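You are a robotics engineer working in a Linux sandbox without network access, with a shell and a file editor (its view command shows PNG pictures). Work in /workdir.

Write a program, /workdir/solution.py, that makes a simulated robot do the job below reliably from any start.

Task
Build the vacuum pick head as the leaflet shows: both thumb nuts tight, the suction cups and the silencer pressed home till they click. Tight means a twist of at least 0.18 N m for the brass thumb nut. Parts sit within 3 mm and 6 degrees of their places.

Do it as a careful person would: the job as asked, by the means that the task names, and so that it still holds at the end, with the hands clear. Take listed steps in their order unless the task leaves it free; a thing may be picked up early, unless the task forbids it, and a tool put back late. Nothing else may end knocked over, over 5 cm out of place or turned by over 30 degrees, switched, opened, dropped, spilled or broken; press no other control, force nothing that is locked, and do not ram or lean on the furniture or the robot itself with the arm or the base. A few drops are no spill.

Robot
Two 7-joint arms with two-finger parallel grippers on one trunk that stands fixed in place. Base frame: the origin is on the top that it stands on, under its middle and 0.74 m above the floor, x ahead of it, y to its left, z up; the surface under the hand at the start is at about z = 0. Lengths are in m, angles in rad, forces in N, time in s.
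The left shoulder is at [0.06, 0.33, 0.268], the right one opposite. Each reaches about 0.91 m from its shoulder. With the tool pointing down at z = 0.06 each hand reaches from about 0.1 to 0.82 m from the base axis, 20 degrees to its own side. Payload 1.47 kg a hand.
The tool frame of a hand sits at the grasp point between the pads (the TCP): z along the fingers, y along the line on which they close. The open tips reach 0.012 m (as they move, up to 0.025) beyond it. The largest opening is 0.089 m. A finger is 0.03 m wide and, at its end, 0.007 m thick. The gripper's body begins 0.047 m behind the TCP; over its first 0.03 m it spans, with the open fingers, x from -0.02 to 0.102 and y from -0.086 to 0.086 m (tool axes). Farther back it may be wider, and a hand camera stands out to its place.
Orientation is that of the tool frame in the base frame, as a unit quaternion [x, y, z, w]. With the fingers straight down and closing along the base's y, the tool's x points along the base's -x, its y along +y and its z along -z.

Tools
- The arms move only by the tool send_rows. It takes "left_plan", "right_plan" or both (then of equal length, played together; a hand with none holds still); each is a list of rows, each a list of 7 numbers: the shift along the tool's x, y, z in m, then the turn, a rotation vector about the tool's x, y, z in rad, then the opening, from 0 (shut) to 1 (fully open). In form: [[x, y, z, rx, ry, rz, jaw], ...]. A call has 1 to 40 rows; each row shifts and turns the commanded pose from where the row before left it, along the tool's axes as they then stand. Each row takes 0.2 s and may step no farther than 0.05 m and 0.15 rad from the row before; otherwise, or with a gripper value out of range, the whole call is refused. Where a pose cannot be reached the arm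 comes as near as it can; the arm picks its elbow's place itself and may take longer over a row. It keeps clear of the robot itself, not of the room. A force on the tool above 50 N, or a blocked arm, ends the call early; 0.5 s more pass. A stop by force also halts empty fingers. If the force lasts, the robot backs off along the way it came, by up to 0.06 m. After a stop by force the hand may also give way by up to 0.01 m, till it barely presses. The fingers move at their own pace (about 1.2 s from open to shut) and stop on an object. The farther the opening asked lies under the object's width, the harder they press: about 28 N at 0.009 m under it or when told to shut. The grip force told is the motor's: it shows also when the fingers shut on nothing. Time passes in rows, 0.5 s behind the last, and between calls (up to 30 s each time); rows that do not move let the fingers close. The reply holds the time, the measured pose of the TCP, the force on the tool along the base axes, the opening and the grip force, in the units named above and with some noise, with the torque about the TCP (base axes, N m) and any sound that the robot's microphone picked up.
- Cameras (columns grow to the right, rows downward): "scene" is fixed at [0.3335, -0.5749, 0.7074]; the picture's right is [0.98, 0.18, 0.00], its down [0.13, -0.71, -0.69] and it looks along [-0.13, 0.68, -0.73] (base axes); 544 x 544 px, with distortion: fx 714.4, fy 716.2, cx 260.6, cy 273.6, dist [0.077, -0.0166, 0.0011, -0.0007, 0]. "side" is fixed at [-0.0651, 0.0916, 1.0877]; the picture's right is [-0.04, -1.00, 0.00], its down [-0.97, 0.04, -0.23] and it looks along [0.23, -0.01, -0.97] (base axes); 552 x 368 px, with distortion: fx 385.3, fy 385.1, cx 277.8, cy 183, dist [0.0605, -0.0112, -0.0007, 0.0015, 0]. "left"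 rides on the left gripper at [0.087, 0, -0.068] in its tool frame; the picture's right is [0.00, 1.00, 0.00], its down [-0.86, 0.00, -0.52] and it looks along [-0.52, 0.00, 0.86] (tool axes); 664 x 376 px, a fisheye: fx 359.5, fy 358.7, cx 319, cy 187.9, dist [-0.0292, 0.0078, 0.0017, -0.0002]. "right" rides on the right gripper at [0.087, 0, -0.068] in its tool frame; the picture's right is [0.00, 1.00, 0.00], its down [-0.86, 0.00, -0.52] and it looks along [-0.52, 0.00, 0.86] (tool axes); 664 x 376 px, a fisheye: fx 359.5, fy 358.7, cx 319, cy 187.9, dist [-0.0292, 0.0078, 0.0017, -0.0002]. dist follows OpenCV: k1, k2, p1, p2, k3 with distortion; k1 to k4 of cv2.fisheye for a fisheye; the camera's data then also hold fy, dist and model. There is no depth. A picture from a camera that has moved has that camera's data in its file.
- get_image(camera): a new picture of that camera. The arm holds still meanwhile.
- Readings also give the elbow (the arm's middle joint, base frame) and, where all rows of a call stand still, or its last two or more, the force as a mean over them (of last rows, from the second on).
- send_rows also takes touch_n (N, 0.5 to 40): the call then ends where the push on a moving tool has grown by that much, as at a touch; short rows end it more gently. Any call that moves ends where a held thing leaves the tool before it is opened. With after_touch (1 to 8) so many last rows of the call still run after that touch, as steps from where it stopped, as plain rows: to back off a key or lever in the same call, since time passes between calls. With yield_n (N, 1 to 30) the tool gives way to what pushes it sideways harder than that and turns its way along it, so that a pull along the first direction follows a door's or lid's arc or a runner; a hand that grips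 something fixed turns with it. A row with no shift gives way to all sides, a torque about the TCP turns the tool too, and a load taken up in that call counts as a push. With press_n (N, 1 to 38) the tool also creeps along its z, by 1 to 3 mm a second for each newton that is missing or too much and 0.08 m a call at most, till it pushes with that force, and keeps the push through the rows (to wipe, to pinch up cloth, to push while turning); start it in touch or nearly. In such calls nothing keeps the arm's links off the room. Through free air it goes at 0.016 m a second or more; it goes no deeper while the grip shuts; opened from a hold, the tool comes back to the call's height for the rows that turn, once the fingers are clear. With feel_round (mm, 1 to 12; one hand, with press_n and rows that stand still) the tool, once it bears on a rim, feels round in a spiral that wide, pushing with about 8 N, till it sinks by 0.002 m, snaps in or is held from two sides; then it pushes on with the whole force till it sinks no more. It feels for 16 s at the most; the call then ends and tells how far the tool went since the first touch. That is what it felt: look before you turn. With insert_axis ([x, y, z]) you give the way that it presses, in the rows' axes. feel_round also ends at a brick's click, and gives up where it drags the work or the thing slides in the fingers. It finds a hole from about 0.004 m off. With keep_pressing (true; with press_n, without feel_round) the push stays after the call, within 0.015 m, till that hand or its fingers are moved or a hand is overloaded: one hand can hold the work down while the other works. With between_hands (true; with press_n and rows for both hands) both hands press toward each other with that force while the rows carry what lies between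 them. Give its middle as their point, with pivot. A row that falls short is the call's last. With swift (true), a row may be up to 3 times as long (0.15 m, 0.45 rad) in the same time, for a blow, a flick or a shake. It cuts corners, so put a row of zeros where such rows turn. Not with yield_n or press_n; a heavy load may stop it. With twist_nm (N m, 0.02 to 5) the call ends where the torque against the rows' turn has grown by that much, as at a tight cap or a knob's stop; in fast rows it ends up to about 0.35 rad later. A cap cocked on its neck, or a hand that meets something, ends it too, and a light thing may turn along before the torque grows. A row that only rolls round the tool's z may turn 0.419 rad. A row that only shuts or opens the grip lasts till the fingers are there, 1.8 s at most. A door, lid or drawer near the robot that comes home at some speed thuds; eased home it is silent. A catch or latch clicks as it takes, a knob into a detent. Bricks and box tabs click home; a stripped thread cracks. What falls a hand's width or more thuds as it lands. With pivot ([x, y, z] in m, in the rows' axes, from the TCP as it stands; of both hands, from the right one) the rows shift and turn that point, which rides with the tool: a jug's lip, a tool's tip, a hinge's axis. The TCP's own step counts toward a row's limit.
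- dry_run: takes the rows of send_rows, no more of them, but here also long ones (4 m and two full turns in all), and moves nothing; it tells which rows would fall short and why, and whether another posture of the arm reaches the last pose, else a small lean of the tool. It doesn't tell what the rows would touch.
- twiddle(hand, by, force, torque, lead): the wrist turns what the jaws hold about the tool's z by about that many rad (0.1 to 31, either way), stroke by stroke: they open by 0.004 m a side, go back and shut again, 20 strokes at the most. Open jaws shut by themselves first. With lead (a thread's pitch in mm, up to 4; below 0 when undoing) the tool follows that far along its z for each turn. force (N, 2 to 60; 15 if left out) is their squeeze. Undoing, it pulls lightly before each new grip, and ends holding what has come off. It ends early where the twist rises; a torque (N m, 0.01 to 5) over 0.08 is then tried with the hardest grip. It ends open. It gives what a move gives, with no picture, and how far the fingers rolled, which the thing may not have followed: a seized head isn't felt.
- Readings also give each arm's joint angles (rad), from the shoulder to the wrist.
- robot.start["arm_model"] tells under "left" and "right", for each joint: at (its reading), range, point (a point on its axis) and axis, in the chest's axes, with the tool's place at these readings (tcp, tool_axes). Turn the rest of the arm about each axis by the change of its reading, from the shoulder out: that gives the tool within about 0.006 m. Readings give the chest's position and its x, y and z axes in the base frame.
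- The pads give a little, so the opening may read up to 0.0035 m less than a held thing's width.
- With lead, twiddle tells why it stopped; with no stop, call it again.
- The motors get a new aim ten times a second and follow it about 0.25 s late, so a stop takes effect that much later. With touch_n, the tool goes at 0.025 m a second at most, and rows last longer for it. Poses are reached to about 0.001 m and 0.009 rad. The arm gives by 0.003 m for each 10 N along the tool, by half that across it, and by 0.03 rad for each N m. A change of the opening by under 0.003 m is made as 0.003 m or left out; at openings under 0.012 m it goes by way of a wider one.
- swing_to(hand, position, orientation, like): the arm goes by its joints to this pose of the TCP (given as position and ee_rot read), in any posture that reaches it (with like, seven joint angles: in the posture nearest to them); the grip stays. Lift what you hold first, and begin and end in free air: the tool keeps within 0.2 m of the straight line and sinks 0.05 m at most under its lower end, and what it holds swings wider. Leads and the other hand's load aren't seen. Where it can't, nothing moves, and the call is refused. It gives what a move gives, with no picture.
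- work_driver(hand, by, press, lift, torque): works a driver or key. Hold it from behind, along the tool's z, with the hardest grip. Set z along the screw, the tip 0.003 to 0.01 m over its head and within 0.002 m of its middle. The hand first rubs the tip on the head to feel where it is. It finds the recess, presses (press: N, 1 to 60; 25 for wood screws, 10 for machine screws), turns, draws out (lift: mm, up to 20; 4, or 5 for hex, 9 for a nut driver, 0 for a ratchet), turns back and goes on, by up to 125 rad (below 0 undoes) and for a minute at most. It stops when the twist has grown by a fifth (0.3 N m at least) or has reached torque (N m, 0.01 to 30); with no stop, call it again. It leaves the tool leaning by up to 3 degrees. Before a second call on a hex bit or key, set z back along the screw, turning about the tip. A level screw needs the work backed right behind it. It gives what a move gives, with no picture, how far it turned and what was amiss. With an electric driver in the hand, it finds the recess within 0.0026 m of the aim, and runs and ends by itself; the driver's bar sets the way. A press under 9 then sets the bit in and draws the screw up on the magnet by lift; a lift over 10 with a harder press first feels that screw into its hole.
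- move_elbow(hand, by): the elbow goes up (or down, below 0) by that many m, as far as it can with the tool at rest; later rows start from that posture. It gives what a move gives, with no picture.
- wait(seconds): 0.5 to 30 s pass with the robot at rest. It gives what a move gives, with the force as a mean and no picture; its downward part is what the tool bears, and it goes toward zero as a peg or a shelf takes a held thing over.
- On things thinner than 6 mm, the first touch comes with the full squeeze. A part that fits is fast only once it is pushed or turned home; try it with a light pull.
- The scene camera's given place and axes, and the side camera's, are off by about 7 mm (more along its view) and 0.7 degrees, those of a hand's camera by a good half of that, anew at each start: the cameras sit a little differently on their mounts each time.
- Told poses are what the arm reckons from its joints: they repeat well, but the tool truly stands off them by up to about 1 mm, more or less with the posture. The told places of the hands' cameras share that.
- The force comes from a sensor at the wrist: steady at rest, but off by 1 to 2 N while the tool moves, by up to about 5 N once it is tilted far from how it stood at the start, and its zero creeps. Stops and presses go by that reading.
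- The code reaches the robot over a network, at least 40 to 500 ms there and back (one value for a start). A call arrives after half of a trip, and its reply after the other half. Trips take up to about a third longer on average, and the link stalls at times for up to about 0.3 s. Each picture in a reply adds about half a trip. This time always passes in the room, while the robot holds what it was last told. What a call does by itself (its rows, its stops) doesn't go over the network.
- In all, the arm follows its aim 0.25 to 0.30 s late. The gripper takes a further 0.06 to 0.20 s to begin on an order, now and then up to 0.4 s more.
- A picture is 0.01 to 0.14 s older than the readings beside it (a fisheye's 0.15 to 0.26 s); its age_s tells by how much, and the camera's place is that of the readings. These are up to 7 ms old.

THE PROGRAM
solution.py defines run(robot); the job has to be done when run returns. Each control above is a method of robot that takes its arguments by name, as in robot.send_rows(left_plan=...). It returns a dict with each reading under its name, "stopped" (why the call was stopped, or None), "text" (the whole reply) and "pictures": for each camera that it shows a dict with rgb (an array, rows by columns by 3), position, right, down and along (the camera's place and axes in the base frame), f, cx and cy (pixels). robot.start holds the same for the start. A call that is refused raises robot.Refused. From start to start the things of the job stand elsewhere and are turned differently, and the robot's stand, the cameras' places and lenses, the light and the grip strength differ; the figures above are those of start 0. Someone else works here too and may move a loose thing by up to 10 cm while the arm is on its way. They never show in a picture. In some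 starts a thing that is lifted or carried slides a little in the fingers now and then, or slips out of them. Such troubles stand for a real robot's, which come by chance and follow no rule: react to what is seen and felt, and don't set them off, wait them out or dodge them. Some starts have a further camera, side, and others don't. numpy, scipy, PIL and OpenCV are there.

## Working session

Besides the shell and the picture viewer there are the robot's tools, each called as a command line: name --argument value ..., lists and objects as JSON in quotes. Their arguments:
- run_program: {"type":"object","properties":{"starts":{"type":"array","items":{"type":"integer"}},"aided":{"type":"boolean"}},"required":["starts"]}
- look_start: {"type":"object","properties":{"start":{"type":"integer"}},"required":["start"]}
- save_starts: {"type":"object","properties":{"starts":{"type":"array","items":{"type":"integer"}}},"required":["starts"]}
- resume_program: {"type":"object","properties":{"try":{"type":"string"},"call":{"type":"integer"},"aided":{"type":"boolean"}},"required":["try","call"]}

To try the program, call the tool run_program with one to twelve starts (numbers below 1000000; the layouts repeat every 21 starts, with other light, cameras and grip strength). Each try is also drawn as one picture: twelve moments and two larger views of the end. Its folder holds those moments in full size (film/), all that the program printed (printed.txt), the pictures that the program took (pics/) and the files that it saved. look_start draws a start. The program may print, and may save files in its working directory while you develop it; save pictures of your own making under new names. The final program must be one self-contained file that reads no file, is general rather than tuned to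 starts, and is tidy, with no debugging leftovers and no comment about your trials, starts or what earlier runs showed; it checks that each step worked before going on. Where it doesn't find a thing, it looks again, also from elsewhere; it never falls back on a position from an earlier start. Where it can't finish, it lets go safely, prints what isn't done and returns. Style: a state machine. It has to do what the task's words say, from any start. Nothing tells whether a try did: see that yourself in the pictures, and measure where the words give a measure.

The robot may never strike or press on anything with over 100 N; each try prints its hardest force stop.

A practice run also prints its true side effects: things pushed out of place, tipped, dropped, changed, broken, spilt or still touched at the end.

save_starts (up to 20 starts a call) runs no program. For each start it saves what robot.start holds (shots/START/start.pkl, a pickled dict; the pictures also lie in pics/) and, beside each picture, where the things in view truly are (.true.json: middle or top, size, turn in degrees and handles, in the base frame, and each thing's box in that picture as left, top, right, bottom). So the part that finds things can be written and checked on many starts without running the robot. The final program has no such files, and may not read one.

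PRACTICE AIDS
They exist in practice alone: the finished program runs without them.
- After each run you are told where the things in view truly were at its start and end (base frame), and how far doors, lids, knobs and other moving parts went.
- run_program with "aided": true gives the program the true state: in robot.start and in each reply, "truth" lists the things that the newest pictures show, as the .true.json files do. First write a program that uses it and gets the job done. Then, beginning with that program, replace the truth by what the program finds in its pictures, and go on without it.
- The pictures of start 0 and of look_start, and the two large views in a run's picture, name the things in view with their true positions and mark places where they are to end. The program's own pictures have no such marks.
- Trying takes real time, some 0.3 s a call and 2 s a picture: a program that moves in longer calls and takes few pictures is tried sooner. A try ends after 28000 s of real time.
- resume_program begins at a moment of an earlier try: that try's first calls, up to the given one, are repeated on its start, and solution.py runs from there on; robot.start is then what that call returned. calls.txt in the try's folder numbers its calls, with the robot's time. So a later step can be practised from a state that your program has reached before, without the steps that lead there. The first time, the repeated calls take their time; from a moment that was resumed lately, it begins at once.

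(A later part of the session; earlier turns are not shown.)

run_program --starts '[171,172,173,174,175,176,177,178,179,180,181,182]' --aided true

```text
start 171: the program ran to its end; ended at 827 s after 553 calls; force stops 0; side effects: none; picture: runs/033_start171/film.png
truly, at the start (base frame, m): sintered filter middle [0.078, 0.139, 0.007], turned -96.0 degrees; hard gasket middle [0.027, 0.544, 0.016], turned -81.0 degrees; cup plate middle [0.196, 0.53, 0.01], turned 126.0 degrees; brass thumb nut middle [0.346, 0.025, 0.008], turned -5.0 degrees; brass thumb nut middle [0.242, 0.197, 0.008], turned -164.0 degrees; suction cup middle [0.026, 0.1, 0.012], turned 113.0 degrees; suction cup middle [0.337, 0.311, 0.012], turned 30.0 degrees; suction cup middle [0.007, 0.183, 0.012], turned -136.0 degrees; suction cup middle [0.207, -0.224, 0.012], turned 1.0 degrees; suction cup middle [0.02, -0.143, 0.012], turned 19.0 degrees; plug-in silencer middle [0.073, -0.02, 0.02], turned -38.0 degrees; pick head leaflet middle [0.529, 0.207, 0.133], turned -98.0 degrees; peg board middle [0.25, -0.075, 0.011], turned -90.0 degrees; vacuum manifold middle [0.16, 0.235, 0.024], turned -90.0 degrees; plate rest middle [0.072, 0.551, 0.007], turned -81.0 degrees
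truly, at the end (base frame, m): sintered filter middle [0.342, -0.203, 0.021], turned -90.0 degrees; hard gasket middle [0.341, -0.203, 0.026], turned -90.0 degrees; cup plate middle [0.341, -0.203, 0.038], turned 90.0 degrees; brass thumb nut middle [0.341, -0.3, 0.044], turned -91.0 degrees; brass thumb nut middle [0.34, -0.106, 0.044], turned -154.0 degrees; suction cup middle [0.341, -0.203, 0.052], turned -158.0 degrees; suction cup middle [0.341, -0.178, 0.052], turned 53.0 degrees; suction cup middle [0.341, -0.153, 0.052], turned -121.0 degrees; suction cup middle [0.342, -0.253, 0.052], turned 16.0 degrees; suction cup middle [0.342, -0.228, 0.052], turned 104.0 degrees; plug-in silencer middle [0.34, -0.057, 0.035], turned 37.0 degrees
[196 p16] RELEASE: the gasket is not home
[230 p18] RELEASE: the gasket is not home
[264 p20] RELEASE: the gasket is not home
[297 p22] RELEASE: the gasket is not home
[366 p27] RELEASE: the cup plate is not home
The pick head is built.
clock 827.0 pictures 54 cpu 65

start 172: the program ran to its end; ended at 849 s after 544 calls; force stops 0; side effects: none; picture: runs/033_start172/film.png
truly, at the start (base frame, m): sintered filter middle [0.07, -0.193, 0.007], turned 97.0 degrees; hard gasket middle [0.112, 0.556, 0.016], turned -81.0 degrees; cup plate middle [0.261, 0.401, 0.018], turned -84.0 degrees; brass thumb nut middle [0.323, 0.124, 0.008], turned -91.0 degrees; brass thumb nut middle [0.056, 0.076, 0.008], turned 73.0 degrees; suction cup middle [0.319, -0.186, 0.012], turned -167.0 degrees; suction cup middle [0.3, -0.033, 0.012], turned 25.0 degrees; suction cup middle [0.253, 0.153, 0.012], turned 45.0 degrees; suction cup middle [0.178, -0.238, 0.012], turned 131.0 degrees; suction cup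 middle [0.228, -0.202, 0.028], turned 4.0 degrees; plug-in silencer middle [0.219, 0.088, 0.02], turned -151.0 degrees; pick head leaflet middle [0.489, 0.2, 0.133], turned -87.0 degrees; plate rest middle [0.156, 0.563, 0.007], turned -81.0 degrees; peg board middle [0.233, -0.088, 0.011], turned -88.0 degrees
truly, at the end (base frame, m): sintered filter middle [0.39, -0.158, 0.021], turned 120.0 degrees; hard gasket middle [0.389, -0.157, 0.026], turned -60.0 degrees; cup plate middle [0.389, -0.158, 0.038], turned 120.0 degrees; brass thumb nut middle [0.34, -0.074, 0.044], turned -153.0 degrees; brass thumb nut middle [0.437, -0.243, 0.044], turned 159.0 degrees; suction cup middle [0.365, -0.115, 0.052], turned -178.0 degrees; suction cup middle [0.377, -0.137, 0.052], turned -37.0 degrees; suction cup middle [0.414, -0.202, 0.052], turned 30.0 degrees; suction cup middle [0.402, -0.18, 0.052], turned 131.0 degrees; suction cup middle [0.389, -0.158, 0.052], turned 34.0 degrees; plug-in silencer middle [0.461, -0.285, 0.035], turned -90.0 degrees
[231 p19] RELEASE: the gasket is not home
[266 p21] RELEASE: the gasket is not home
The pick head is built.
clock 849.2 pictures 54 cpu 76

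start 173: the program ran to its end; ended at 996 s after 562 calls; force stops 0; side effects: none; picture: runs/033_start173/film.png
truly, at the start (base frame, m): sintered filter middle [0.301, 0.4, 0.007], turned 102.0 degrees; hard gasket middle [0.223, -0.137, 0.016], turned 74.0 degrees; cup plate middle [0.163, -0.093, 0.024], turned 69.0 degrees; brass thumb nut middle [0.243, 0.426, 0.008], turned -107.0 degrees; brass thumb nut middle [0.316, 0.246, 0.008], turned -108.0 degrees; suction cup middle [0.292, 0.445, 0.025], turned -111.0 degrees; suction cup middle [0.324, 0.418, 0.012], turned -25.0 degrees; suction cup middle [0.196, 0.584, 0.012], turned 74.0 degrees; suction cup middle [0.016, 0.656, 0.012], turned -175.0 degrees; suction cup middle [0.026, 0.411, 0.012], turned -171.0 degrees; plug-in silencer middle [0.191, 0.619, 0.02], turned -174.0 degrees; peg board middle [0.1, 0.525, 0.011], turned 90.0 degrees; vacuum manifold middle [0.19, 0.215, 0.024], turned 90.0 degrees; plate rest middle [0.18, -0.124, 0.007], turned 74.0 degrees
truly, at the end (base frame, m): sintered filter middle [0.293, 0.083, 0.021], turned 105.0 degrees; hard gasket middle [0.293, 0.083, 0.026], turned 105.0 degrees; cup plate middle [0.293, 0.084, 0.038], turned 105.0 degrees; brass thumb nut middle [0.319, -0.01, 0.044], turned 87.0 degrees; brass thumb nut middle [0.269, 0.177, 0.044], turned -142.0 degrees; suction cup middle [0.28, 0.133, 0.052], turned -49.0 degrees; suction cup middle [0.286, 0.108, 0.052], turned 2.0 degrees; suction cup middle [0.306, 0.036, 0.052], turned -107.0 degrees; suction cup middle [0.293, 0.084, 0.052], turned 112.0 degrees; suction cup middle [0.299, 0.06, 0.052], turned 2.0 degrees; plug-in silencer middle [0.331, -0.057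, 0.035], turned 95.0 degrees
[431 p29] CARRY: the thumb nut is not in the fingers
[891 p55] GRASP: a move was cut short
The pick head is built.
clock 995.6 pictures 63 cpu 117

start 174: the program ran to its end; ended at 640 s after 398 calls; force stops 0; side effects: none; picture: runs/033_start174/film.png
truly, at the start (base frame, m): sintered filter middle [0.035, -0.128, 0.007], turned 7.0 degrees; hard gasket middle [0.293, -0.499, 0.016], turned 62.0 degrees; cup plate middle [0.195, -0.507, 0.022], turned -89.0 degrees; brass thumb nut middle [0.204, 0.027, 0.008], turned -144.0 degrees; brass thumb nut middle [0.278, -0.133, 0.008], turned -70.0 degrees; suction cup middle [0.278, -0.057, 0.012], turned -41.0 degrees; suction cup middle [0.259, 0.048, 0.012], turned 85.0 degrees; suction cup middle [0.337, -0.094, 0.012], turned 139.0 degrees; suction cup middle [0.295, 0.156, 0.012], turned 36.0 degrees; suction cup middle [0.28, 0.241, 0.012], turned -163.0 degrees; plug-in silencer middle [0.217, 0.158, 0.02], turned 79.0 degrees; plate rest middle [0.253, -0.478, 0.007], turned 62.0 degrees
truly, at the end (base frame, m): sintered filter middle [-0.025, -0.677, 0.021], turned -179.0 degrees; hard gasket middle [-0.025, -0.677, 0.026], turned 1.0 degrees; cup plate middle [-0.024, -0.677, 0.038], turned -179.0 degrees; brass thumb nut middle [0.072, -0.675, 0.044], turned 180.0 degrees; brass thumb nut middle [-0.122, -0.679, 0.044], turned -147.0 degrees; suction cup middle [-0.049, -0.677, 0.052], turned 137.0 degrees; suction cup middle [-0.024, -0.677, 0.052], turned -79.0 degrees; suction cup middle [-0.074, -0.678, 0.052], turned 81.0 degrees; suction cup middle [0.001, -0.676, 0.052], turned -118.0 degrees; suction cup middle [0.026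, -0.676, 0.052], turned 46.0 degrees; plug-in silencer middle [0.121, -0.674, 0.035], turned 66.0 degrees; vacuum manifold middle [-0.001, -0.676, 0.024], turned 1.0 degrees; dispenser pump middle [0.065, 0.76, 0.064], turned 90.0 degrees
[84 p8] CARRY: the manifold is not in the fingers
The pick head is built.
clock 639.8 pictures 44 cpu 48

start 175: the program ran to its end; ended at 715 s after 437 calls; force stops 0; side effects: none; picture: runs/033_start175/film.png
truly, at the start (base frame, m): sintered filter middle [0.061, -0.722, 0.007], turned 42.0 degrees; hard gasket middle [0.134, 0.056, 0.016], turned -90.0 degrees; cup plate middle [0.277, 0.012, 0.01], turned 114.0 degrees; brass thumb nut middle [0.059, -0.192, 0.008], turned 71.0 degrees; brass thumb nut middle [0.277, -0.403, 0.008], turned -101.0 degrees; suction cup middle [0.085, -0.624, 0.012], turned -37.0 degrees; suction cup middle [0.237, -0.767, 0.012], turned 132.0 degrees; suction cup middle [0.291, -0.285, 0.012], turned 50.0 degrees; suction cup middle [0.107, -0.563, 0.012], turned 164.0 degrees; suction cup middle [0.229, -0.337, 0.012], turned -133.0 degrees; plug-in silencer middle [0.14, -0.601, 0.02], turned 59.0 degrees; pick head leaflet middle [0.515, -0.228, 0.133], turned -82.0 degrees; peg board middle [0.25, -0.575, 0.011], turned -90.0 degrees; plate rest middle [0.179, 0.056, 0.007], turned -90.0 degrees; vacuum manifold middle [0.16, -0.265, 0.024], turned -90.0 degrees
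truly, at the end (base frame, m): sintered filter middle [0.3, -0.202, 0.021], turned -45.0 degrees; hard gasket middle [0.3, -0.202, 0.026], turned 135.0 degrees; cup plate middle [0.299, -0.201, 0.038], turned 135.0 degrees; brass thumb nut middle [0.231, -0.133, 0.044], turned 67.0 degrees; brass thumb nut middle [0.368, -0.27, 0.044], turned -103.0 degrees; suction cup middle [0.282, -0.183, 0.052], turned 145.0 degrees; suction cup middle [0.264, -0.165, 0.052], turned -109.0 degrees; suction cup middle [0.335, -0.236, 0.052], turned 51.0 degrees; suction cup middle [0.299, -0.201, 0.052], turned 151.0 degrees; suction cup middle [0.317, -0.218, 0.052], turned 180.0 degrees; plug-in silencer middle [0.196, -0.098, 0.035], turned 149.0 degrees
[71 p8] GRASP: the arm cannot go all the way down
[127 p13] CARRY: the manifold does not show clearly
The pick head is built.
clock 714.9 pictures 49 cpu 88

start 176: the program ran to its end; ended at 840 s after 497 calls; force stops 0; side effects: none; picture: runs/033_start176/film.png
truly, at the start (base frame, m): sintered filter middle [0.076, -0.07, 0.007], turned -86.0 degrees; hard gasket middle [0.157, 0.56, 0.016], turned -113.0 degrees; cup plate middle [0.24, 0.525, 0.024], turned -113.0 degrees; brass thumb nut middle [0.081, -0.178, 0.008], turned 162.0 degrees; brass thumb nut middle [0.071, 0.048, 0.008], turned 129.0 degrees; suction cup middle [0.032, -0.067, 0.012], turned -1.0 degrees; suction cup middle [0.185, -0.043, 0.012], turned 41.0 degrees; suction cup middle [0.279, 0.129, 0.012], turned -56.0 degrees; suction cup middle [0.254, -0.272, 0.012], turned -178.0 degrees; suction cup middle [0.303, -0.189, 0.012], turned 70.0 degrees; plug-in silencer middle [0.12, -0.068, 0.02], turned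 -75.0 degrees; pick head leaflet middle [0.486, 0.136, 0.133], turned -97.0 degrees; peg board middle [0.25, -0.075, 0.011], turned -90.0 degrees; plate rest middle [0.198, 0.542, 0.007], turned -113.0 degrees; vacuum manifold middle [0.16, 0.235, 0.024], turned -90.0 degrees
truly, at the end (base frame, m): sintered filter middle [0.242, 0.181, 0.021], turned -135.0 degrees; hard gasket middle [0.242, 0.182, 0.026], turned -135.0 degrees; cup plate middle [0.243, 0.182, 0.038], turned -135.0 degrees; brass thumb nut middle [0.173, 0.114, 0.044], turned 113.0 degrees; brass thumb nut middle [0.311, 0.25, 0.044], turned -145.0 degrees; suction cup middle [0.243, 0.182, 0.052], turned -2.0 degrees; suction cup middle [0.225, 0.164, 0.052], turned 118.0 degrees; suction cup middle [0.207, 0.147, 0.052], turned -71.0 degrees; suction cup middle [0.278, 0.217, 0.052], turned 167.0 degrees; suction cup middle [0.26, 0.199, 0.052], turned 115.0 degrees; plug-in silencer middle [0.346, 0.285, 0.035], turned -60.0 degrees
[89 p8] CARRY: the manifold is not in the fingers
The pick head is built.
clock 840.2 pictures 56 cpu 113

start 177: the program ran to its end; ended at 764 s after 505 calls; force stops 0; side effects: none; picture: runs/033_start177/film.png
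truly, at the start (base frame, m): sintered filter middle [0.351, -0.102, 0.007], turned 60.0 degrees; hard gasket middle [0.147, 0.57, 0.016], turned -92.0 degrees; cup plate middle [0.245, 0.531, 0.024], turned 78.0 degrees; brass thumb nut middle [0.11, 0.032, 0.008], turned -51.0 degrees; brass thumb nut middle [0.136, -0.032, 0.008], turned -165.0 degrees; suction cup middle [0.349, 0.204, 0.012], turned 151.0 degrees; suction cup middle [0.223, -0.172, 0.012], turned 50.0 degrees; suction cup middle [-0.037, 0.121, 0.012], turned -118.0 degrees; suction cup middle [0.203, -0.068, 0.012], turned -90.0 degrees; suction cup middle [0.338, -0.112, 0.025], turned -102.0 degrees; plug-in silencer middle [0.136, -0.226, 0.02], turned -114.0 degrees; pick head leaflet middle [0.496, 0.334, 0.133], turned -86.0 degrees; peg board middle [0.257, -0.062, 0.011], turned -90.0 degrees; vacuum manifold middle [0.16, 0.235, 0.024], turned -90.0 degrees
truly, at the end (base frame, m): sintered filter middle [0.306, 0.141, 0.021], turned 119.0 degrees; hard gasket middle [0.306, 0.141, 0.026], turned -61.0 degrees; cup plate middle [0.305, 0.142, 0.038], turned -61.0 degrees; brass thumb nut middle [0.353, 0.057, 0.044], turned -60.0 degrees; brass thumb nut middle [0.258, 0.226, 0.044], turned 168.0 degrees; suction cup middle [0.28, 0.186, 0.052], turned 135.0 degrees; suction cup middle [0.317, 0.12, 0.052], turned 138.0 degrees; suction cup middle [0.329, 0.098, 0.052], turned -149.0 degrees; suction cup middle [0.293, 0.164, 0.052], turned 29.0 degrees; suction cup middle [0.305, 0.142, 0.052], turned -104.0 degrees; plug-in silencer middle [0.378, 0.015, 0.035], turned -100.0 degrees
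[125 p14] GRASP: the fingers met something above the filter
[427 p28] GRASP: a move was cut short
The pick head is built.
clock 763.8 pictures 53 cpu 90

start 178: the program ran to its end; ended at 810 s after 426 calls; force stops 0; side effects: none; picture: runs/033_start178/film.png
truly, at the start (base frame, m): sintered filter middle [0.205, 0.29, 0.007], turned 122.0 degrees; hard gasket middle [0.225, -0.584, 0.016], turned 91.0 degrees; cup plate middle [0.389, -0.561, 0.01], turned -78.0 degrees; brass thumb nut middle [0.289, -0.047, 0.008], turned 111.0 degrees; brass thumb nut middle [0.284, 0.062, 0.008], turned -112.0 degrees; suction cup middle [0.151, -0.197, 0.012], turned 169.0 degrees; suction cup middle [0.219, 0.103, 0.012], turned 7.0 degrees; suction cup middle [0.391, -0.172, 0.012], turned -4.0 degrees; suction cup middle [0.05, 0.124, 0.012], turned 39.0 degrees; suction cup middle [0.309, 0.145, 0.012], turned -96.0 degrees; plug-in silencer middle [0.061, 0.052, 0.02], turned -180.0 degrees; vacuum manifold middle [0.24, -0.235, 0.024], turned 90.0 degrees; peg board middle [0.15, 0.075, 0.011], turned 90.0 degrees
truly, at the end (base frame, m): sintered filter middle [0.311, -0.241, 0.021], turned -60.0 degrees; hard gasket middle [0.31, -0.24, 0.026], turned 120.0 degrees; cup plate middle [0.31, -0.24, 0.038], turned -60.0 degrees; brass thumb nut middle [0.358, -0.325, 0.044], turned 21.0 degrees; brass thumb nut middle [0.262, -0.157, 0.044], turned -135.0 degrees; suction cup middle [0.335, -0.283, 0.052], turned 167.0 degrees; suction cup middle [0.31, -0.24, 0.052], turned -40.0 degrees; suction cup middle [0.322, -0.262, 0.052], turned -6.0 degrees; suction cup middle [0.285, -0.196, 0.052], turned -20.0 degrees; suction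 cup middle [0.298, -0.218, 0.052], turned -98.0 degrees; plug-in silencer middle [0.237, -0.114, 0.035], turned 165.0 degrees; dispenser pump middle [0.115, 0.71, 0.064], turned 90.0 degrees
[163 p14] RELEASE: the filter is not home
The pick head is built.
clock 809.8 pictures 46 cpu 57

start 179: the program ran to its end; ended at 933 s after 564 calls; force stops 0; side effects: none; picture: runs/033_start179/film.png
truly, at the start (base frame, m): sintered filter middle [0.028, 0.161, 0.007], turned -107.0 degrees; hard gasket middle [0.039, 0.569, 0.016], turned -80.0 degrees; cup plate middle [0.145, 0.562, 0.024], turned 88.0 degrees; brass thumb nut middle [0.079, 0.053, 0.008], turned -105.0 degrees; brass thumb nut middle [0.308, 0.106, 0.008], turned -174.0 degrees; suction cup middle [0.077, 0.051, 0.028], turned -140.0 degrees; suction cup middle [0.083, -0.047, 0.012], turned 33.0 degrees; suction cup middle [0.301, -0.084, 0.012], turned 148.0 degrees; suction cup middle [0.223, -0.005, 0.028], turned 72.0 degrees; suction cup middle [0.346, 0.06, 0.012], turned 155.0 degrees; plug-in silencer middle [0.165, -0.17, 0.02], turned -126.0 degrees; pick head leaflet middle [0.507, 0.345, 0.133], turned -103.0 degrees; vacuum manifold middle [0.16, 0.235, 0.024], turned -90.0 degrees; peg board middle [0.23, -0.11, 0.011], turned -90.0 degrees
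truly, at the end (base frame, m): sintered filter middle [0.364, -0.118, 0.021], turned 59.0 degrees; hard gasket middle [0.365, -0.118, 0.026], turned -121.0 degrees; cup plate middle [0.364, -0.118, 0.038], turned -121.0 degrees; brass thumb nut middle [0.414, -0.035, 0.044], turned -48.0 degrees; brass thumb nut middle [0.315, -0.202, 0.044], turned -90.0 degrees; suction cup middle [0.377, -0.097, 0.052], turned -156.0 degrees; suction cup middle [0.39, -0.075, 0.052], turned -14.0 degrees; suction cup middle [0.352, -0.14, 0.052], turned 117.0 degrees; suction cup middle [0.364, -0.118, 0.052], turned 42.0 degrees; suction cup middle [0.339, -0.161, 0.052], turned 93.0 degrees; plug-in silencer middle [0.439, 0.007, 0.035], turned -112.0 degrees
[185 p15] CARRY: the manifold does not show clearly
[193 p16] CARRY: the manifold does not show clearly
[198 p17] CARRY: the manifold does not show clearly
[207 p18] CARRY: the manifold does not show clearly
[308 p25] CARRY: the manifold does not show clearly
[316 p26] CARRY: the manifold does not show clearly
[366 p30] CARRY: the manifold does not show clearly
[372 p31] CARRY: the manifold does not show clearly
[378 p32] CARRY: the manifold does not show clearly
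The pick head is built.
clock 933.3 pictures 62 cpu 78

start 180: the program ran to its end; ended at 686 s after 438 calls; force stops 0; side effects: none; picture: runs/033_start180/film.png
truly, at the start (base frame, m): sintered filter middle [0.303, 0.26, 0.007], turned 119.0 degrees; hard gasket middle [0.232, -0.056, 0.016], turned 117.0 degrees; cup plate middle [0.14, -0.071, 0.024], turned 96.0 degrees; brass thumb nut middle [0.116, 0.178, 0.008], turned -121.0 degrees; brass thumb nut middle [0.291, 0.633, 0.008], turned 129.0 degrees; suction cup middle [0.149, 0.541, 0.007], turned -71.0 degrees; suction cup middle [0.335, 0.336, 0.012], turned 89.0 degrees; suction cup middle [0.314, 0.48, 0.012], turned -29.0 degrees; suction cup middle [0.322, 0.558, 0.012], turned -153.0 degrees; suction cup middle [0.292, 0.42, 0.012], turned 135.0 degrees; plug-in silencer middle [0.029, 0.665, 0.02], turned 113.0 degrees; peg board middle [0.105, 0.623, 0.011], turned 90.0 degrees; plate rest middle [0.192, -0.077, 0.007], turned 117.0 degrees
truly, at the end (base frame, m): sintered filter middle [0.297, 0.083, 0.021], turned 105.0 degrees; hard gasket middle [0.296, 0.083, 0.026], turned 105.0 degrees; cup plate middle [0.295, 0.083, 0.038], turned 105.0 degrees; brass thumb nut middle [0.321, -0.01, 0.044], turned -127.0 degrees; brass thumb nut middle [0.27, 0.177, 0.044], turned 94.0 degrees; suction cup middle [0.309, 0.035, 0.052], turned -61.0 degrees; suction cup middle [0.282, 0.132, 0.052], turned 104.0 degrees; suction cup middle [0.302, 0.059, 0.052], turned -44.0 degrees; suction cup middle [0.295, 0.083, 0.052], turned 88.0 degrees; suction cup middle [0.289, 0.107, 0.052], turned 150.0 degrees; plug-in silencer middle [0.333, -0.057, 0.035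], turned 70.0 degrees; pick head leaflet middle [-0.15, 0.383, 0.133], turned 94.0 degrees
The pick head is built.
clock 685.9 pictures 47 cpu 76

start 181: the program ran to its end; ended at 825 s after 495 calls; force stops 0; side effects: none; picture: runs/033_start181/film.png
truly, at the start (base frame, m): sintered filter middle [0.06, -0.496, 0.007], turned 52.0 degrees; hard gasket middle [0.11, 0.109, 0.016], turned -81.0 degrees; cup plate middle [0.231, 0.168, 0.023], turned -92.0 degrees; brass thumb nut middle [0.26, -0.169, 0.008], turned 9.0 degrees; brass thumb nut middle [0.33, -0.378, 0.008], turned 5.0 degrees; suction cup middle [-0.011, -0.219, 0.012], turned -82.0 degrees; suction cup middle [0.105, -0.234, 0.012], turned -57.0 degrees; suction cup middle [0.146, -0.415, 0.012], turned 83.0 degrees; suction cup middle [0.301, -0.537, 0.012], turned -148.0 degrees; suction cup middle [0.265, -0.634, 0.012], turned -96.0 degrees; plug-in silencer middle [0.302, -0.612, 0.02], turned 57.0 degrees; pick head leaflet middle [0.468, -0.187, 0.133], turned -90.0 degrees; peg board middle [0.232, -0.499, 0.011], turned -90.0 degrees; vacuum manifold middle [0.16, -0.165, 0.024], turned -90.0 degrees; plate rest middle [0.154, 0.116, 0.007], turned -81.0 degrees
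truly, at the end (base frame, m): sintered filter middle [0.325, 0.125, 0.021], turned -105.0 degrees; hard gasket middle [0.325, 0.125, 0.026], turned -105.0 degrees; cup plate middle [0.325, 0.126, 0.038], turned 75.0 degrees; brass thumb nut middle [0.351, 0.219, 0.044], turned 89.0 degrees; brass thumb nut middle [0.3, 0.031, 0.044], turned 45.0 degrees; suction cup middle [0.332, 0.15, 0.052], turned -71.0 degrees; suction cup middle [0.338, 0.174, 0.052], turned 168.0 degrees; suction cup middle [0.312, 0.078, 0.052], turned -150.0 degrees; suction cup middle [0.325, 0.126, 0.052], turned 0.0 degrees; suction cup middle [0.318, 0.102, 0.052], turned -7.0 degrees; plug-in silencer middle [0.287, -0.016, 0.035], turned -169.0 degrees
[174 p17] CHOOSE: the cup plate does not show clearly
[560 p36] GRASP: the fingers shut on 0.0000 m instead of the suction cup
The pick head is built.
clock 825.4 pictures 56 cpu 92

start 182: the program ran to its end; ended at 807 s after 435 calls; force stops 0; side effects: none; picture: runs/033_start182/film.png
truly, at the start (base frame, m): sintered filter middle [0.208, 0.076, 0.007], turned -121.0 degrees; hard gasket middle [0.286, -0.48, 0.016], turned 98.0 degrees; cup plate middle [0.196, -0.492, 0.024], turned 98.0 degrees; brass thumb nut middle [0.032, -0.136, 0.008], turned 113.0 degrees; brass thumb nut middle [0.26, -0.045, 0.008], turned 4.0 degrees; suction cup middle [0.165, -0.021, 0.012], turned 132.0 degrees; suction cup middle [0.282, -0.215, 0.012], turned -89.0 degrees; suction cup middle [0.016, 0.104, 0.012], turned 21.0 degrees; suction cup middle [0.14, 0.137, 0.012], turned -147.0 degrees; suction cup middle [0.3, 0.008, 0.012], turned 55.0 degrees; plug-in silencer middle [0.171, 0.214, 0.02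], turned -117.0 degrees; plate rest middle [0.241, -0.486, 0.007], turned 98.0 degrees; vacuum manifold middle [0.19, -0.184, 0.024], turned 90.0 degrees
truly, at the end (base frame, m): sintered filter middle [0.125, -0.645, 0.021], turned 165.0 degrees; hard gasket middle [0.126, -0.645, 0.026], turned -16.0 degrees; cup plate middle [0.126, -0.645, 0.038], turned 164.0 degrees; brass thumb nut middle [0.032, -0.619, 0.044], turned -165.0 degrees; brass thumb nut middle [0.219, -0.671, 0.044], turned -19.0 degrees; suction cup middle [0.15, -0.652, 0.052], turned 100.0 degrees; suction cup middle [0.174, -0.659, 0.052], turned -119.0 degrees; suction cup middle [0.102, -0.638, 0.052], turned -28.0 degrees; suction cup middle [0.078, -0.632, 0.052], turned 33.0 degrees; suction cup middle [0.126, -0.645, 0.052], turned 39.0 degrees; plug-in silencer middle [-0.015, -0.606, 0.035], turned -117.0 degrees; dispenser pump middle [0.065, 0.76, 0.064], turned 90.0 degrees; pick head leaflet middle [-0.168, -0.303, 0.133], turned 86.0 degrees
The pick head is built.
clock 806.5 pictures 46 cpu 67
```

```bash
cd /workdir && cp -r dev dev_bak_1300 && cat dev/f_job.py
```

```text
# ----------------------------------------------------------------- the job

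SURVEY_STOPS = [(64, 0.014), (11, 0.03), (-42, 0.06), (-95, WIDEST)]  # headings, and openings for calibrating
LEAD, TIGHT = 0.00125, 0.3  # of the studs' thread, and the twist given to the nuts
PUSH = {CUP: 24, SILENCER: 26}
WEIGHT = {MANIFOLD: 6.6, PLATE: 2.4}
RUBS = rad([90, 0, 45, 135, 90])  # the ways in which a flat part that hangs is rubbed, from the manifold's length
MOST_TROUBLES, MOST_STEPS, SPARE_LOOKS = 14, 400, 4  # for each seat; the looks are for parts that can wait


class State(enum.Enum):
    SURVEY = enum.auto()    # look over the whole table and calibrate the hand cameras
    CHOOSE = enum.auto()    # decide on the next errand
    SEARCH = enum.auto()    # look elsewhere for a part that is missing
    INSPECT = enum.auto()   # look from a new side at things for which no errand is found
    APPROACH = enum.auto()  # hover over the errand's part and look at it
    DRAG = enum.auto()      # draw a part that cannot be gripped out of its tight place
    GRASP = enum.auto()
    CARRY = enum.auto()     # bring the part over its target and look at both
    SET_DOWN = enum.auto()
    LAY_IN = enum.auto()    # a flat part
    INSERT = enum.auto()    # a round part
    PRESS = enum.auto()
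    SCREW = enum.auto()
    RELEASE = enum.auto()   # let go, back off and see whether the part stays
    RECOVER = enum.auto()
    FINISH = enum.auto()
    END = enum.auto()


class Job:
    """The state machine. One arm works at a time; the other one is parked."""

    def __init__(self, robot):
        self.arms = {hand: Arm(robot, hand) for hand in HANDS}
        self.arm = self.arms["right"]
        self.world = self.planner = self.errand = self.view = None
        self.todo = list(SEATS)
        self.holding = self.retaken = False
        self.way_out = []  # poses that lead the hand from its work back into free air
        self.leads = {}    # for each missing kind, the places that have yet to be looked at
        self.troubles = self.steps = self.looks = self.hovers = self.tries = 0

    def run(self):
        state = State.SURVEY
        while state is not State.END:
            self.steps += 1
            if self.troubles > MOST_TROUBLES or self.steps > MOST_STEPS:
                state = State.FINISH
            try:
                state = getattr(self, state.name.lower())()
            except Exception as trouble:
                print(f"{state.name}: {trouble}")
                self.troubles += 1
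                state = State.END if state is State.FINISH else State.RECOVER
        print("Not done: " + ", ".join(seat.name for seat in self.todo) if self.todo else "The pick head is built.")

    # What the states share.

    @property
    def manifold(self):
        return next(iter(self.world.of_kind(MANIFOLD)), None)

    def snapshot(self, arm):
        """A picture with the pose, the opening and the parts of the robot that go with it."""
        picture, other = arm.picture(), self.arms[OTHER[arm.hand]]
        own = arm_at(arm.hand, arm.joints)[1][BEAD_LINK < 3]
        return picture, arm.tool, arm.opening, np.vstack([FIXED_BEADS, arm_beads(other.hand, other.joints), own])

    def look(self):
        arm, errand = self.arm, self.errand
        self.view = View(*self.snapshot(arm), arm.mount, arm.tint)
        if self.holding:
            errand.thing.frame = arm.tool @ errand.hold
            found = fit_held(self.view, errand.thing)
            errand.thing.fresh = found.quality > 0.5
            if errand.thing.fresh and distance(found.frame, errand.thing.frame) > 0.0018 * errand.thing.kind.round:
                errand.thing.frame, errand.hold = found.frame, inverse(arm.tool) @ found.frame
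        seat = next(iter(self.todo), None)
        self.world.look(self.view, [errand.thing] if self.holding else [], seat)
        fitted = self.manifold.fitted if self.manifold else {}
        if seat in fitted and not seat.kind.round and seat.is_home(fitted[seat]):
            self.tick_off(seat)

    def travel(self, hand, tool, goal=None):
        """Bring a hand to a pose; if it doesn't get there, the goal that this was for takes the blame."""
        if hand != self.arm.hand:
            self.travel(self.arm.hand, parked(self.arm.hand))
            self.arm = self.planner.arm = self.arms[hand]
        load = place_beads(self.errand.hold, self.errand.thing.beads()) if self.holding else NO_LOAD
        try:
            self.arm.travel(self.planner.space(hand, self.world.things), tool, load)
        except Trouble as trouble:
            self.check_grip()
            self.blame(tool if goal is None else goal, trouble)
        self.check_grip()

    def descend(self, way, goal):
        """Go down to a goal by some poses, if the arm can; the same poses will lead it out again."""
        if not self.arm.reaches([*way, goal]):
            self.blame(goal, "the arm cannot go all the way down")
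        self.way_out = way[::-1]
        self.arm.move(*way)

    def back_off(self):
        way, self.way_out = [tool for tool in self.way_out if tool[2, 3] > self.arm.aim[2, 3] + 0.001], []
        if way:
            self.arm.move(*way)

    def blame(self, tool, why):
        """Give up on a tool pose, so that the planner prefers others."""
        self.planner.failures.append((self.arm.hand, tool))
        raise Trouble(why)

    def check_grip(self):
        if self.holding and not self.arm.grips(self.errand.width):
            raise Trouble(f"the {self.errand.thing.kind.name} is not in the fingers")

    def short_of(self, height):
        """How far the held part's underside is above a height."""
        return self.arm.tool[2, 3] - self.errand.place[2, 3] + self.errand.seat.home - height

    def come_to_entry(self, goal):
        """Bring the held part just above its seat, unless it has been taken up there."""
        seat, place = self.errand.seat, self.errand.place
        if not self.retaken:
            entry = withdrawn(place, seat.entry - seat.home + 0.007 + 0.005 * (not seat.kind.round), 0)
            self.descend([withdrawn(place), withdrawn(place, RISE, 0), entry], goal)
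        self.way_out = [withdrawn(place, RISE, 0), withdrawn(place)]
        self.check_grip()

    def check_entry(self):
        seat = self.errand.seat
        self.check_grip()
        if self.short_of(max(seat.entry - 0.003, seat.sunk + 0.003)) > 0:
            self.tries += 1
            self.blame(self.errand.place, f"the {seat.kind.name} does not find its way in")

    def tick_off(self, seat):
        self.todo.remove(seat)
        self.manifold.fitted[seat] = seat.place
        self.troubles = self.steps = self.looks = 0
        self.planner.failures, self.planner.tried, self.leads = [], [], {}

    def lacking(self):
        """The kinds of which fewer are known than the job still needs, the most urgent first."""
        fitted = self.manifold.fitted if self.manifold else {}
        needed = [MANIFOLD] + [seat.kind for seat in self.todo if seat not in fitted]
        return [kind for kind in dict.fromkeys(needed) if len(self.world.of_kind(kind)) < needed.count(kind)]

    # The states. Each returns the next one.

    def survey(self):
        for arm in self.arms.values():
            arm.move(shifted(arm.aim, max(HIGH - arm.aim[2, 3], 0.001) * UP))
        self.arm, other = sorted(self.arms.values(), key=lambda arm: arm.joints[0])
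        views = []
        for arm, idle, stops in ((other, self.arm, SURVEY_STOPS), (self.arm, other, SURVEY_STOPS[::-1])):
            idle.travel(Space(idle.hand, [], arm.joints), parked(idle.hand))
            shots = []
            for heading, opening in stops:
                tool = around_base(arm.hand, 0.33, rad(heading + 7 * self.troubles), HIGH, rad(12))
                arm.travel(Space(arm.hand, [], idle.joints), tool)
                arm.grip(opening)
                shots.append(self.snapshot(arm))
            arm.tint = table_colour([shot[0] for shot in shots])
            seen = [View(*shot, MOUNT, arm.tint) for shot in shots]
            arm.mount = calibrate(seen)
            for view in seen:
                view.aim(arm.mount)
            views += seen
        self.world = World(views)
        self.planner = Planner(self.world, self.arm)
        return State.CHOOSE

    def choose(self):
        if not self.todo:
            return State.FINISH
        self.leads = {kind: self.leads.get(kind) for kind in self.lacking()}
        seat, manifold = self.todo[0], self.manifold
        if not manifold or not (seat in manifold.fitted or self.world.of_kind(seat.kind)):
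            kind = seat.kind if manifold else MANIFOLD
            if self.leads[kind] != []:
                return State.SEARCH
            print(f"No {kind.name} is to be found.")
            return State.FINISH
        if self.looks < SPARE_LOOKS and any(leads != [] for leads in self.leads.values()):
            self.looks += 1
            return State.SEARCH
        self.planner.daring = min(0.0005 * (self.troubles + self.hovers // 2), 0.004)
        errand = self.planner.next_errand(manifold, self.todo)
        if not errand:
            return State.INSPECT
        self.errand = errand
        hover = withdrawn(self.errand.pick)
        if not (self.view and self.errand.hand == self.arm.hand and alike(hover, self.view.tool)):
            return State.APPROACH
        if not self.errand.thing.fresh:
            if self.errand.thing in self.world.loose() and self.troubles % 2:
                self.world.lose(self.errand.thing)
            self.blame(self.errand.pick, f"the {self.errand.thing.kind.name} does not show clearly")
        self.hovers = 0
        return State.DRAG if self.errand.hold is None else State.GRASP

    def search(self):
        kind = next(kind for kind, leads in self.leads.items() if leads != [])
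        leads = self.leads[kind] = self.leads[kind] or self.planner.leads(kind)
        while leads:
            point, far = leads[0]
            vantage = self.planner.vantage(point, far)
            leads[:] = [(other, span) for other, span in leads if span != far or np.linalg.norm(other - point) > 0.05]
            if vantage:
                self.travel(*vantage)
                self.arm.grip(WIDEST)
                self.look()
                points = np.array([point] + [other for other, _ in leads])
                shown = self.view.shows(points, Solids.of(self.world.of_kind(*FLAT_KINDS)))[1:]
                leads[:] = [(other, span) for (other, span), seen in zip(leads, shown)
                            if not seen or np.linalg.norm(other - self.view.eye) > span + 0.16]
                break
        return State.CHOOSE

    def inspect(self):
        seat = self.todo[0]
        things = self.world.of_kind(seat.kind) + [self.manifold] + self.planner.neighbours(self.manifold)
        del self.planner.failures[:len(self.planner.failures) // 3]
        vantage = self.planner.vantage(things[self.troubles % len(things)].middle, 0.14)
        if vantage:
            self.planner.failures.append(vantage)
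            self.travel(*vantage)
            self.arm.grip(WIDEST)
        raise Trouble(f"no way is found to bring a {seat.kind.name} to its seat")

    def approach(self):
        self.hovers += 1
        if self.hovers % 8 == 0:
            self.blame(self.errand.pick, "no grasp stands up to a closer look")
        self.travel(self.errand.hand, withdrawn(self.errand.pick), self.errand.pick)
        self.arm.grip(self.errand.opening)
        self.look()
        return State.CHOOSE

    def drag(self):
        arm, errand = self.arm, self.errand
        way = errand.target[:3, 3] - errand.thing.frame[:3, 3]
        lowest = errand.pick[2, 3] - lowest_corner(errand.pick, 0.0) + 0.001
        self.planner.failures.append((arm.hand, errand.pick))
        arm.grip(0)
        self.descend([withdrawn(errand.pick), withdrawn(errand.pick, 0.015, 0)], errand.pick)
        for _ in range(5):
            arm.lower(lowest, 6)
            arm.feel(shifted(arm.aim, way / 5), 15)
        errand.thing.frame = errand.target
        self.way_out = [withdrawn(arm.aim, RISE, 0), withdrawn(errand.pick)]
        self.back_off()
        arm.grip(errand.opening)
        self.look()
        return State.CHOOSE

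    def grasp(self):
        arm, errand = self.arm, self.errand
        pick, kind = errand.pick, errand.thing.kind
        arm.grip(errand.opening)
        self.descend([withdrawn(pick), withdrawn(pick, 0), withdrawn(pick, 0, BACK / 2)], pick)
        if arm.feel(pick, 4) and distance(arm.tool, pick) > 0.002:
            self.blame(pick, f"the fingers met something above the {kind.name}")
        arm.grip(0)
        if not arm.grips(errand.width):
            self.blame(pick, f"the fingers shut on {arm.opening:.4f} m instead of the {kind.name}")
        errand.hold = shifted(errand.hold, carry(inverse(arm.tool), pick[:3, 3]) * [1, 0, 1])
        self.holding, self.retaken = True, errand.thing not in self.world.things
        self.tries, arm.clicked = 0, False
        if self.retaken:
            height = self.manifold.fitted.pop(errand.seat)[2, 3]
            errand.target = shifted(arm.aim @ errand.hold, (errand.seat.home - height) * UP)
            return State.INSERT if kind.round else State.LAY_IN
        self.world.things.remove(errand.thing)
        clear = shifted(pick, escape(errand.thing))
        self.way_out = [withdrawn(pick, SKIM, 0), withdrawn(clear, SKIM, 0)] if distance(pick, clear) else []
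        self.way_out += [withdrawn(clear, RISE if pick[2, 3] > 0.05 else LIFT, 0), withdrawn(clear)]
        self.back_off()
        self.check_grip()
        return State.CARRY

    def carry(self):
        self.tries, self.retaken = self.tries + 1, False
        if self.tries > 4 and self.errand.seat:
            self.errand = self.planner.renewed(replace(self.errand, seat=None, target=None), self.manifold)
        planned = self.errand.place
        self.travel(self.errand.hand, self.planner.lookout(self.errand), planned)
        self.look()
        self.errand = errand = self.planner.renewed(self.errand, self.manifold)
        if not alike(errand.place, planned):
            return State.CARRY
        if not errand.seat:
            return State.SET_DOWN
        if not self.manifold.fresh:
            self.blame(planned, "the manifold does not show clearly")
        if errand.thing.kind.round:
            return State.INSERT
        if not errand.thing.fresh:
            self.tries += 2
            raise Trouble(f"the {errand.thing.kind.name} does not show in the fingers as it should")
        return State.LAY_IN

    def set_down(self):
        arm, place = self.arm, self.errand.place
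        self.descend([withdrawn(place), withdrawn(place, LIFT, 0)], place)
        self.check_grip()
        if arm.feel(shifted(place, -0.003 * UP), 3, 0.003) and arm.tool[2, 3] > place[2, 3] + 0.002:
            arm.bear(3 + WEIGHT.get(self.errand.thing.kind, 0), leash=arm.tool[2, 3] - place[2, 3])
        if arm.tool[2, 3] > place[2, 3] + 0.008:
            self.errand.target = None
            self.blame(place, f"the {self.errand.thing.kind.name} met something above the table")
        return State.RELEASE

    def lay_in(self):
        arm, seat, place = self.arm, self.errand.seat, self.errand.place
        sunk = shifted(place, 0 if self.retaken else (seat.sunk - seat.home) * UP)
        sunk = above(sunk, seat.kind.width, MANIFOLD.top + 0.0005)
        self.come_to_entry(sunk)
        for turn in RUBS:
            if not arm.lower(sunk[2, 3], 7):
                break
            self.check_grip()
            arm.rub(self.manifold.frame[:3, :3] @ about(2, turn)[:3, 0] * 0.003)
        else:
            self.check_entry()
        return State.RELEASE

    def insert(self):
        arm, seat, place = self.arm, self.errand.seat, self.errand.place
        sunk = shifted(place, (seat.sunk - seat.home) * UP)
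        self.come_to_entry(sunk)
        if self.short_of(seat.sunk) > 0:
            arm.feel(shifted(sunk, -0.002 * UP), 3, 0.002)
        if self.short_of(seat.sunk) > 0.002:
            arm.bear(8)
            if self.short_of(seat.sunk) > 0.003:
                arm.feel_round(PUSH.get(seat.kind, 8))
            arm.bear(0)
        self.check_entry()
        if self.short_of(seat.sunk) > 0.003:
            return State.RELEASE
        return State.SCREW if seat.kind is NUT else State.PRESS

    def press(self):
        arm, seat = self.arm, self.errand.seat
        for more in (0, 9):
            if not arm.clicked:
                arm.bear(PUSH[seat.kind] + more)
        arm.bear(0)
        if self.retaken and not arm.clicked:
            if not arm.bear(-4, leash=0.003):
                self.blame(self.errand.place, f"the {seat.kind.name} does not click and comes off")
            arm.bear(0)
        if arm.clicked or self.retaken:
            self.tick_off(seat)
        return State.RELEASE

    def screw(self):
        arm, errand, seat = self.arm, self.errand, self.errand.seat
        first, last = self.planner.stroke(arm, errand.opening)
        if last - first < 0.4:
            self.planner.failures.append((arm.hand, errand.place))
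            return State.RELEASE
        free_turn = 2 * np.pi * self.short_of(seat.home) / LEAD
        lowest, turned = errand.place[2, 3], 0.0
        self.holding, self.way_out = False, [withdrawn(errand.place)]
        self.manifold.fitted[seat] = lifted(seat.sunk, seat.x)
        while turned < free_turn + 20:
            start, angle = arm.wrist, last - arm.wrist
            lead = np.clip(2 * np.pi * (arm.aim[2, 3] - lowest) / max(angle, 0.1), 0, LEAD)
            stopped = angle > 0.1 and arm.roll(angle, 0.4 if turned + angle < free_turn - 3 else 0.2, lead, twist_nm=0.12)
            turned += max(arm.wrist - start, 0.3)
            for _ in range(10 * stopped):
                if arm.torque[2] > TIGHT or arm.wrist > last + 0.1:
                    break
                arm.roll(0.05, 0.025)
            if stopped and arm.torque[2] > 0.8 * TIGHT:
                self.tick_off(seat)
                return State.RELEASE
            arm.grip(NUT.width + 0.009)
            arm.roll(first - arm.wrist, 0.41)
            arm.grip(0)
            if not arm.grips(NUT.width):
                break
        raise Trouble("the thumb nut does not draw tight")

    def release(self):
        arm, errand = self.arm, self.errand
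        thing, seat = errand.thing, errand.seat
        self.holding, self.way_out = False, [withdrawn(arm.aim, 0), withdrawn(arm.aim)]
        if not seat:
            thing.frame = stance(replace(thing, frame=errand.target)) if aslant(thing) else errand.target
            self.world.things.append(thing)
            self.planner.tried.append(thing.middle)
        elif seat in self.todo:
            self.manifold.fitted[seat] = lifted(max(self.short_of(0), seat.home + 0.004), seat.x)
        arm.grip(errand.opening)
        self.back_off()
        self.look()
        if seat in self.todo:
            raise Trouble(f"the {seat.kind.name} is not home")
        return State.CHOOSE

    def recover(self):
        arm = self.arm
        arm.call("wait", seconds=0.5)
        if not self.planner:
            return State.SURVEY
        if self.holding and not arm.grips(self.errand.width):
            self.holding = False
            self.errand.thing.frame = arm.tool @ self.errand.hold
            self.world.lose(self.errand.thing)
        if not self.holding and arm.width == 0:
            arm.grip(max(self.errand.opening, arm.opening + 0.007))
        self.back_off()
        if self.holding:
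            self.errand = self.planner.renewed(self.errand, self.manifold)
            return State.CARRY
        self.look()
        return State.CHOOSE

    def finish(self):
        arm = self.arm
        if self.holding:
            start = arm.aim
            arm.feel(shifted(start, -min(start[2, 3], 0.15) * UP), 3)
            self.holding, self.way_out = False, [withdrawn(arm.aim, 0), withdrawn(arm.aim)]
        if arm.width == 0:
            arm.grip(arm.opening + 0.01)
        self.back_off()
        if self.planner:
            self.travel(arm.hand, parked(arm.hand))
        return State.END


def run(robot):
    Job(robot).run()
```

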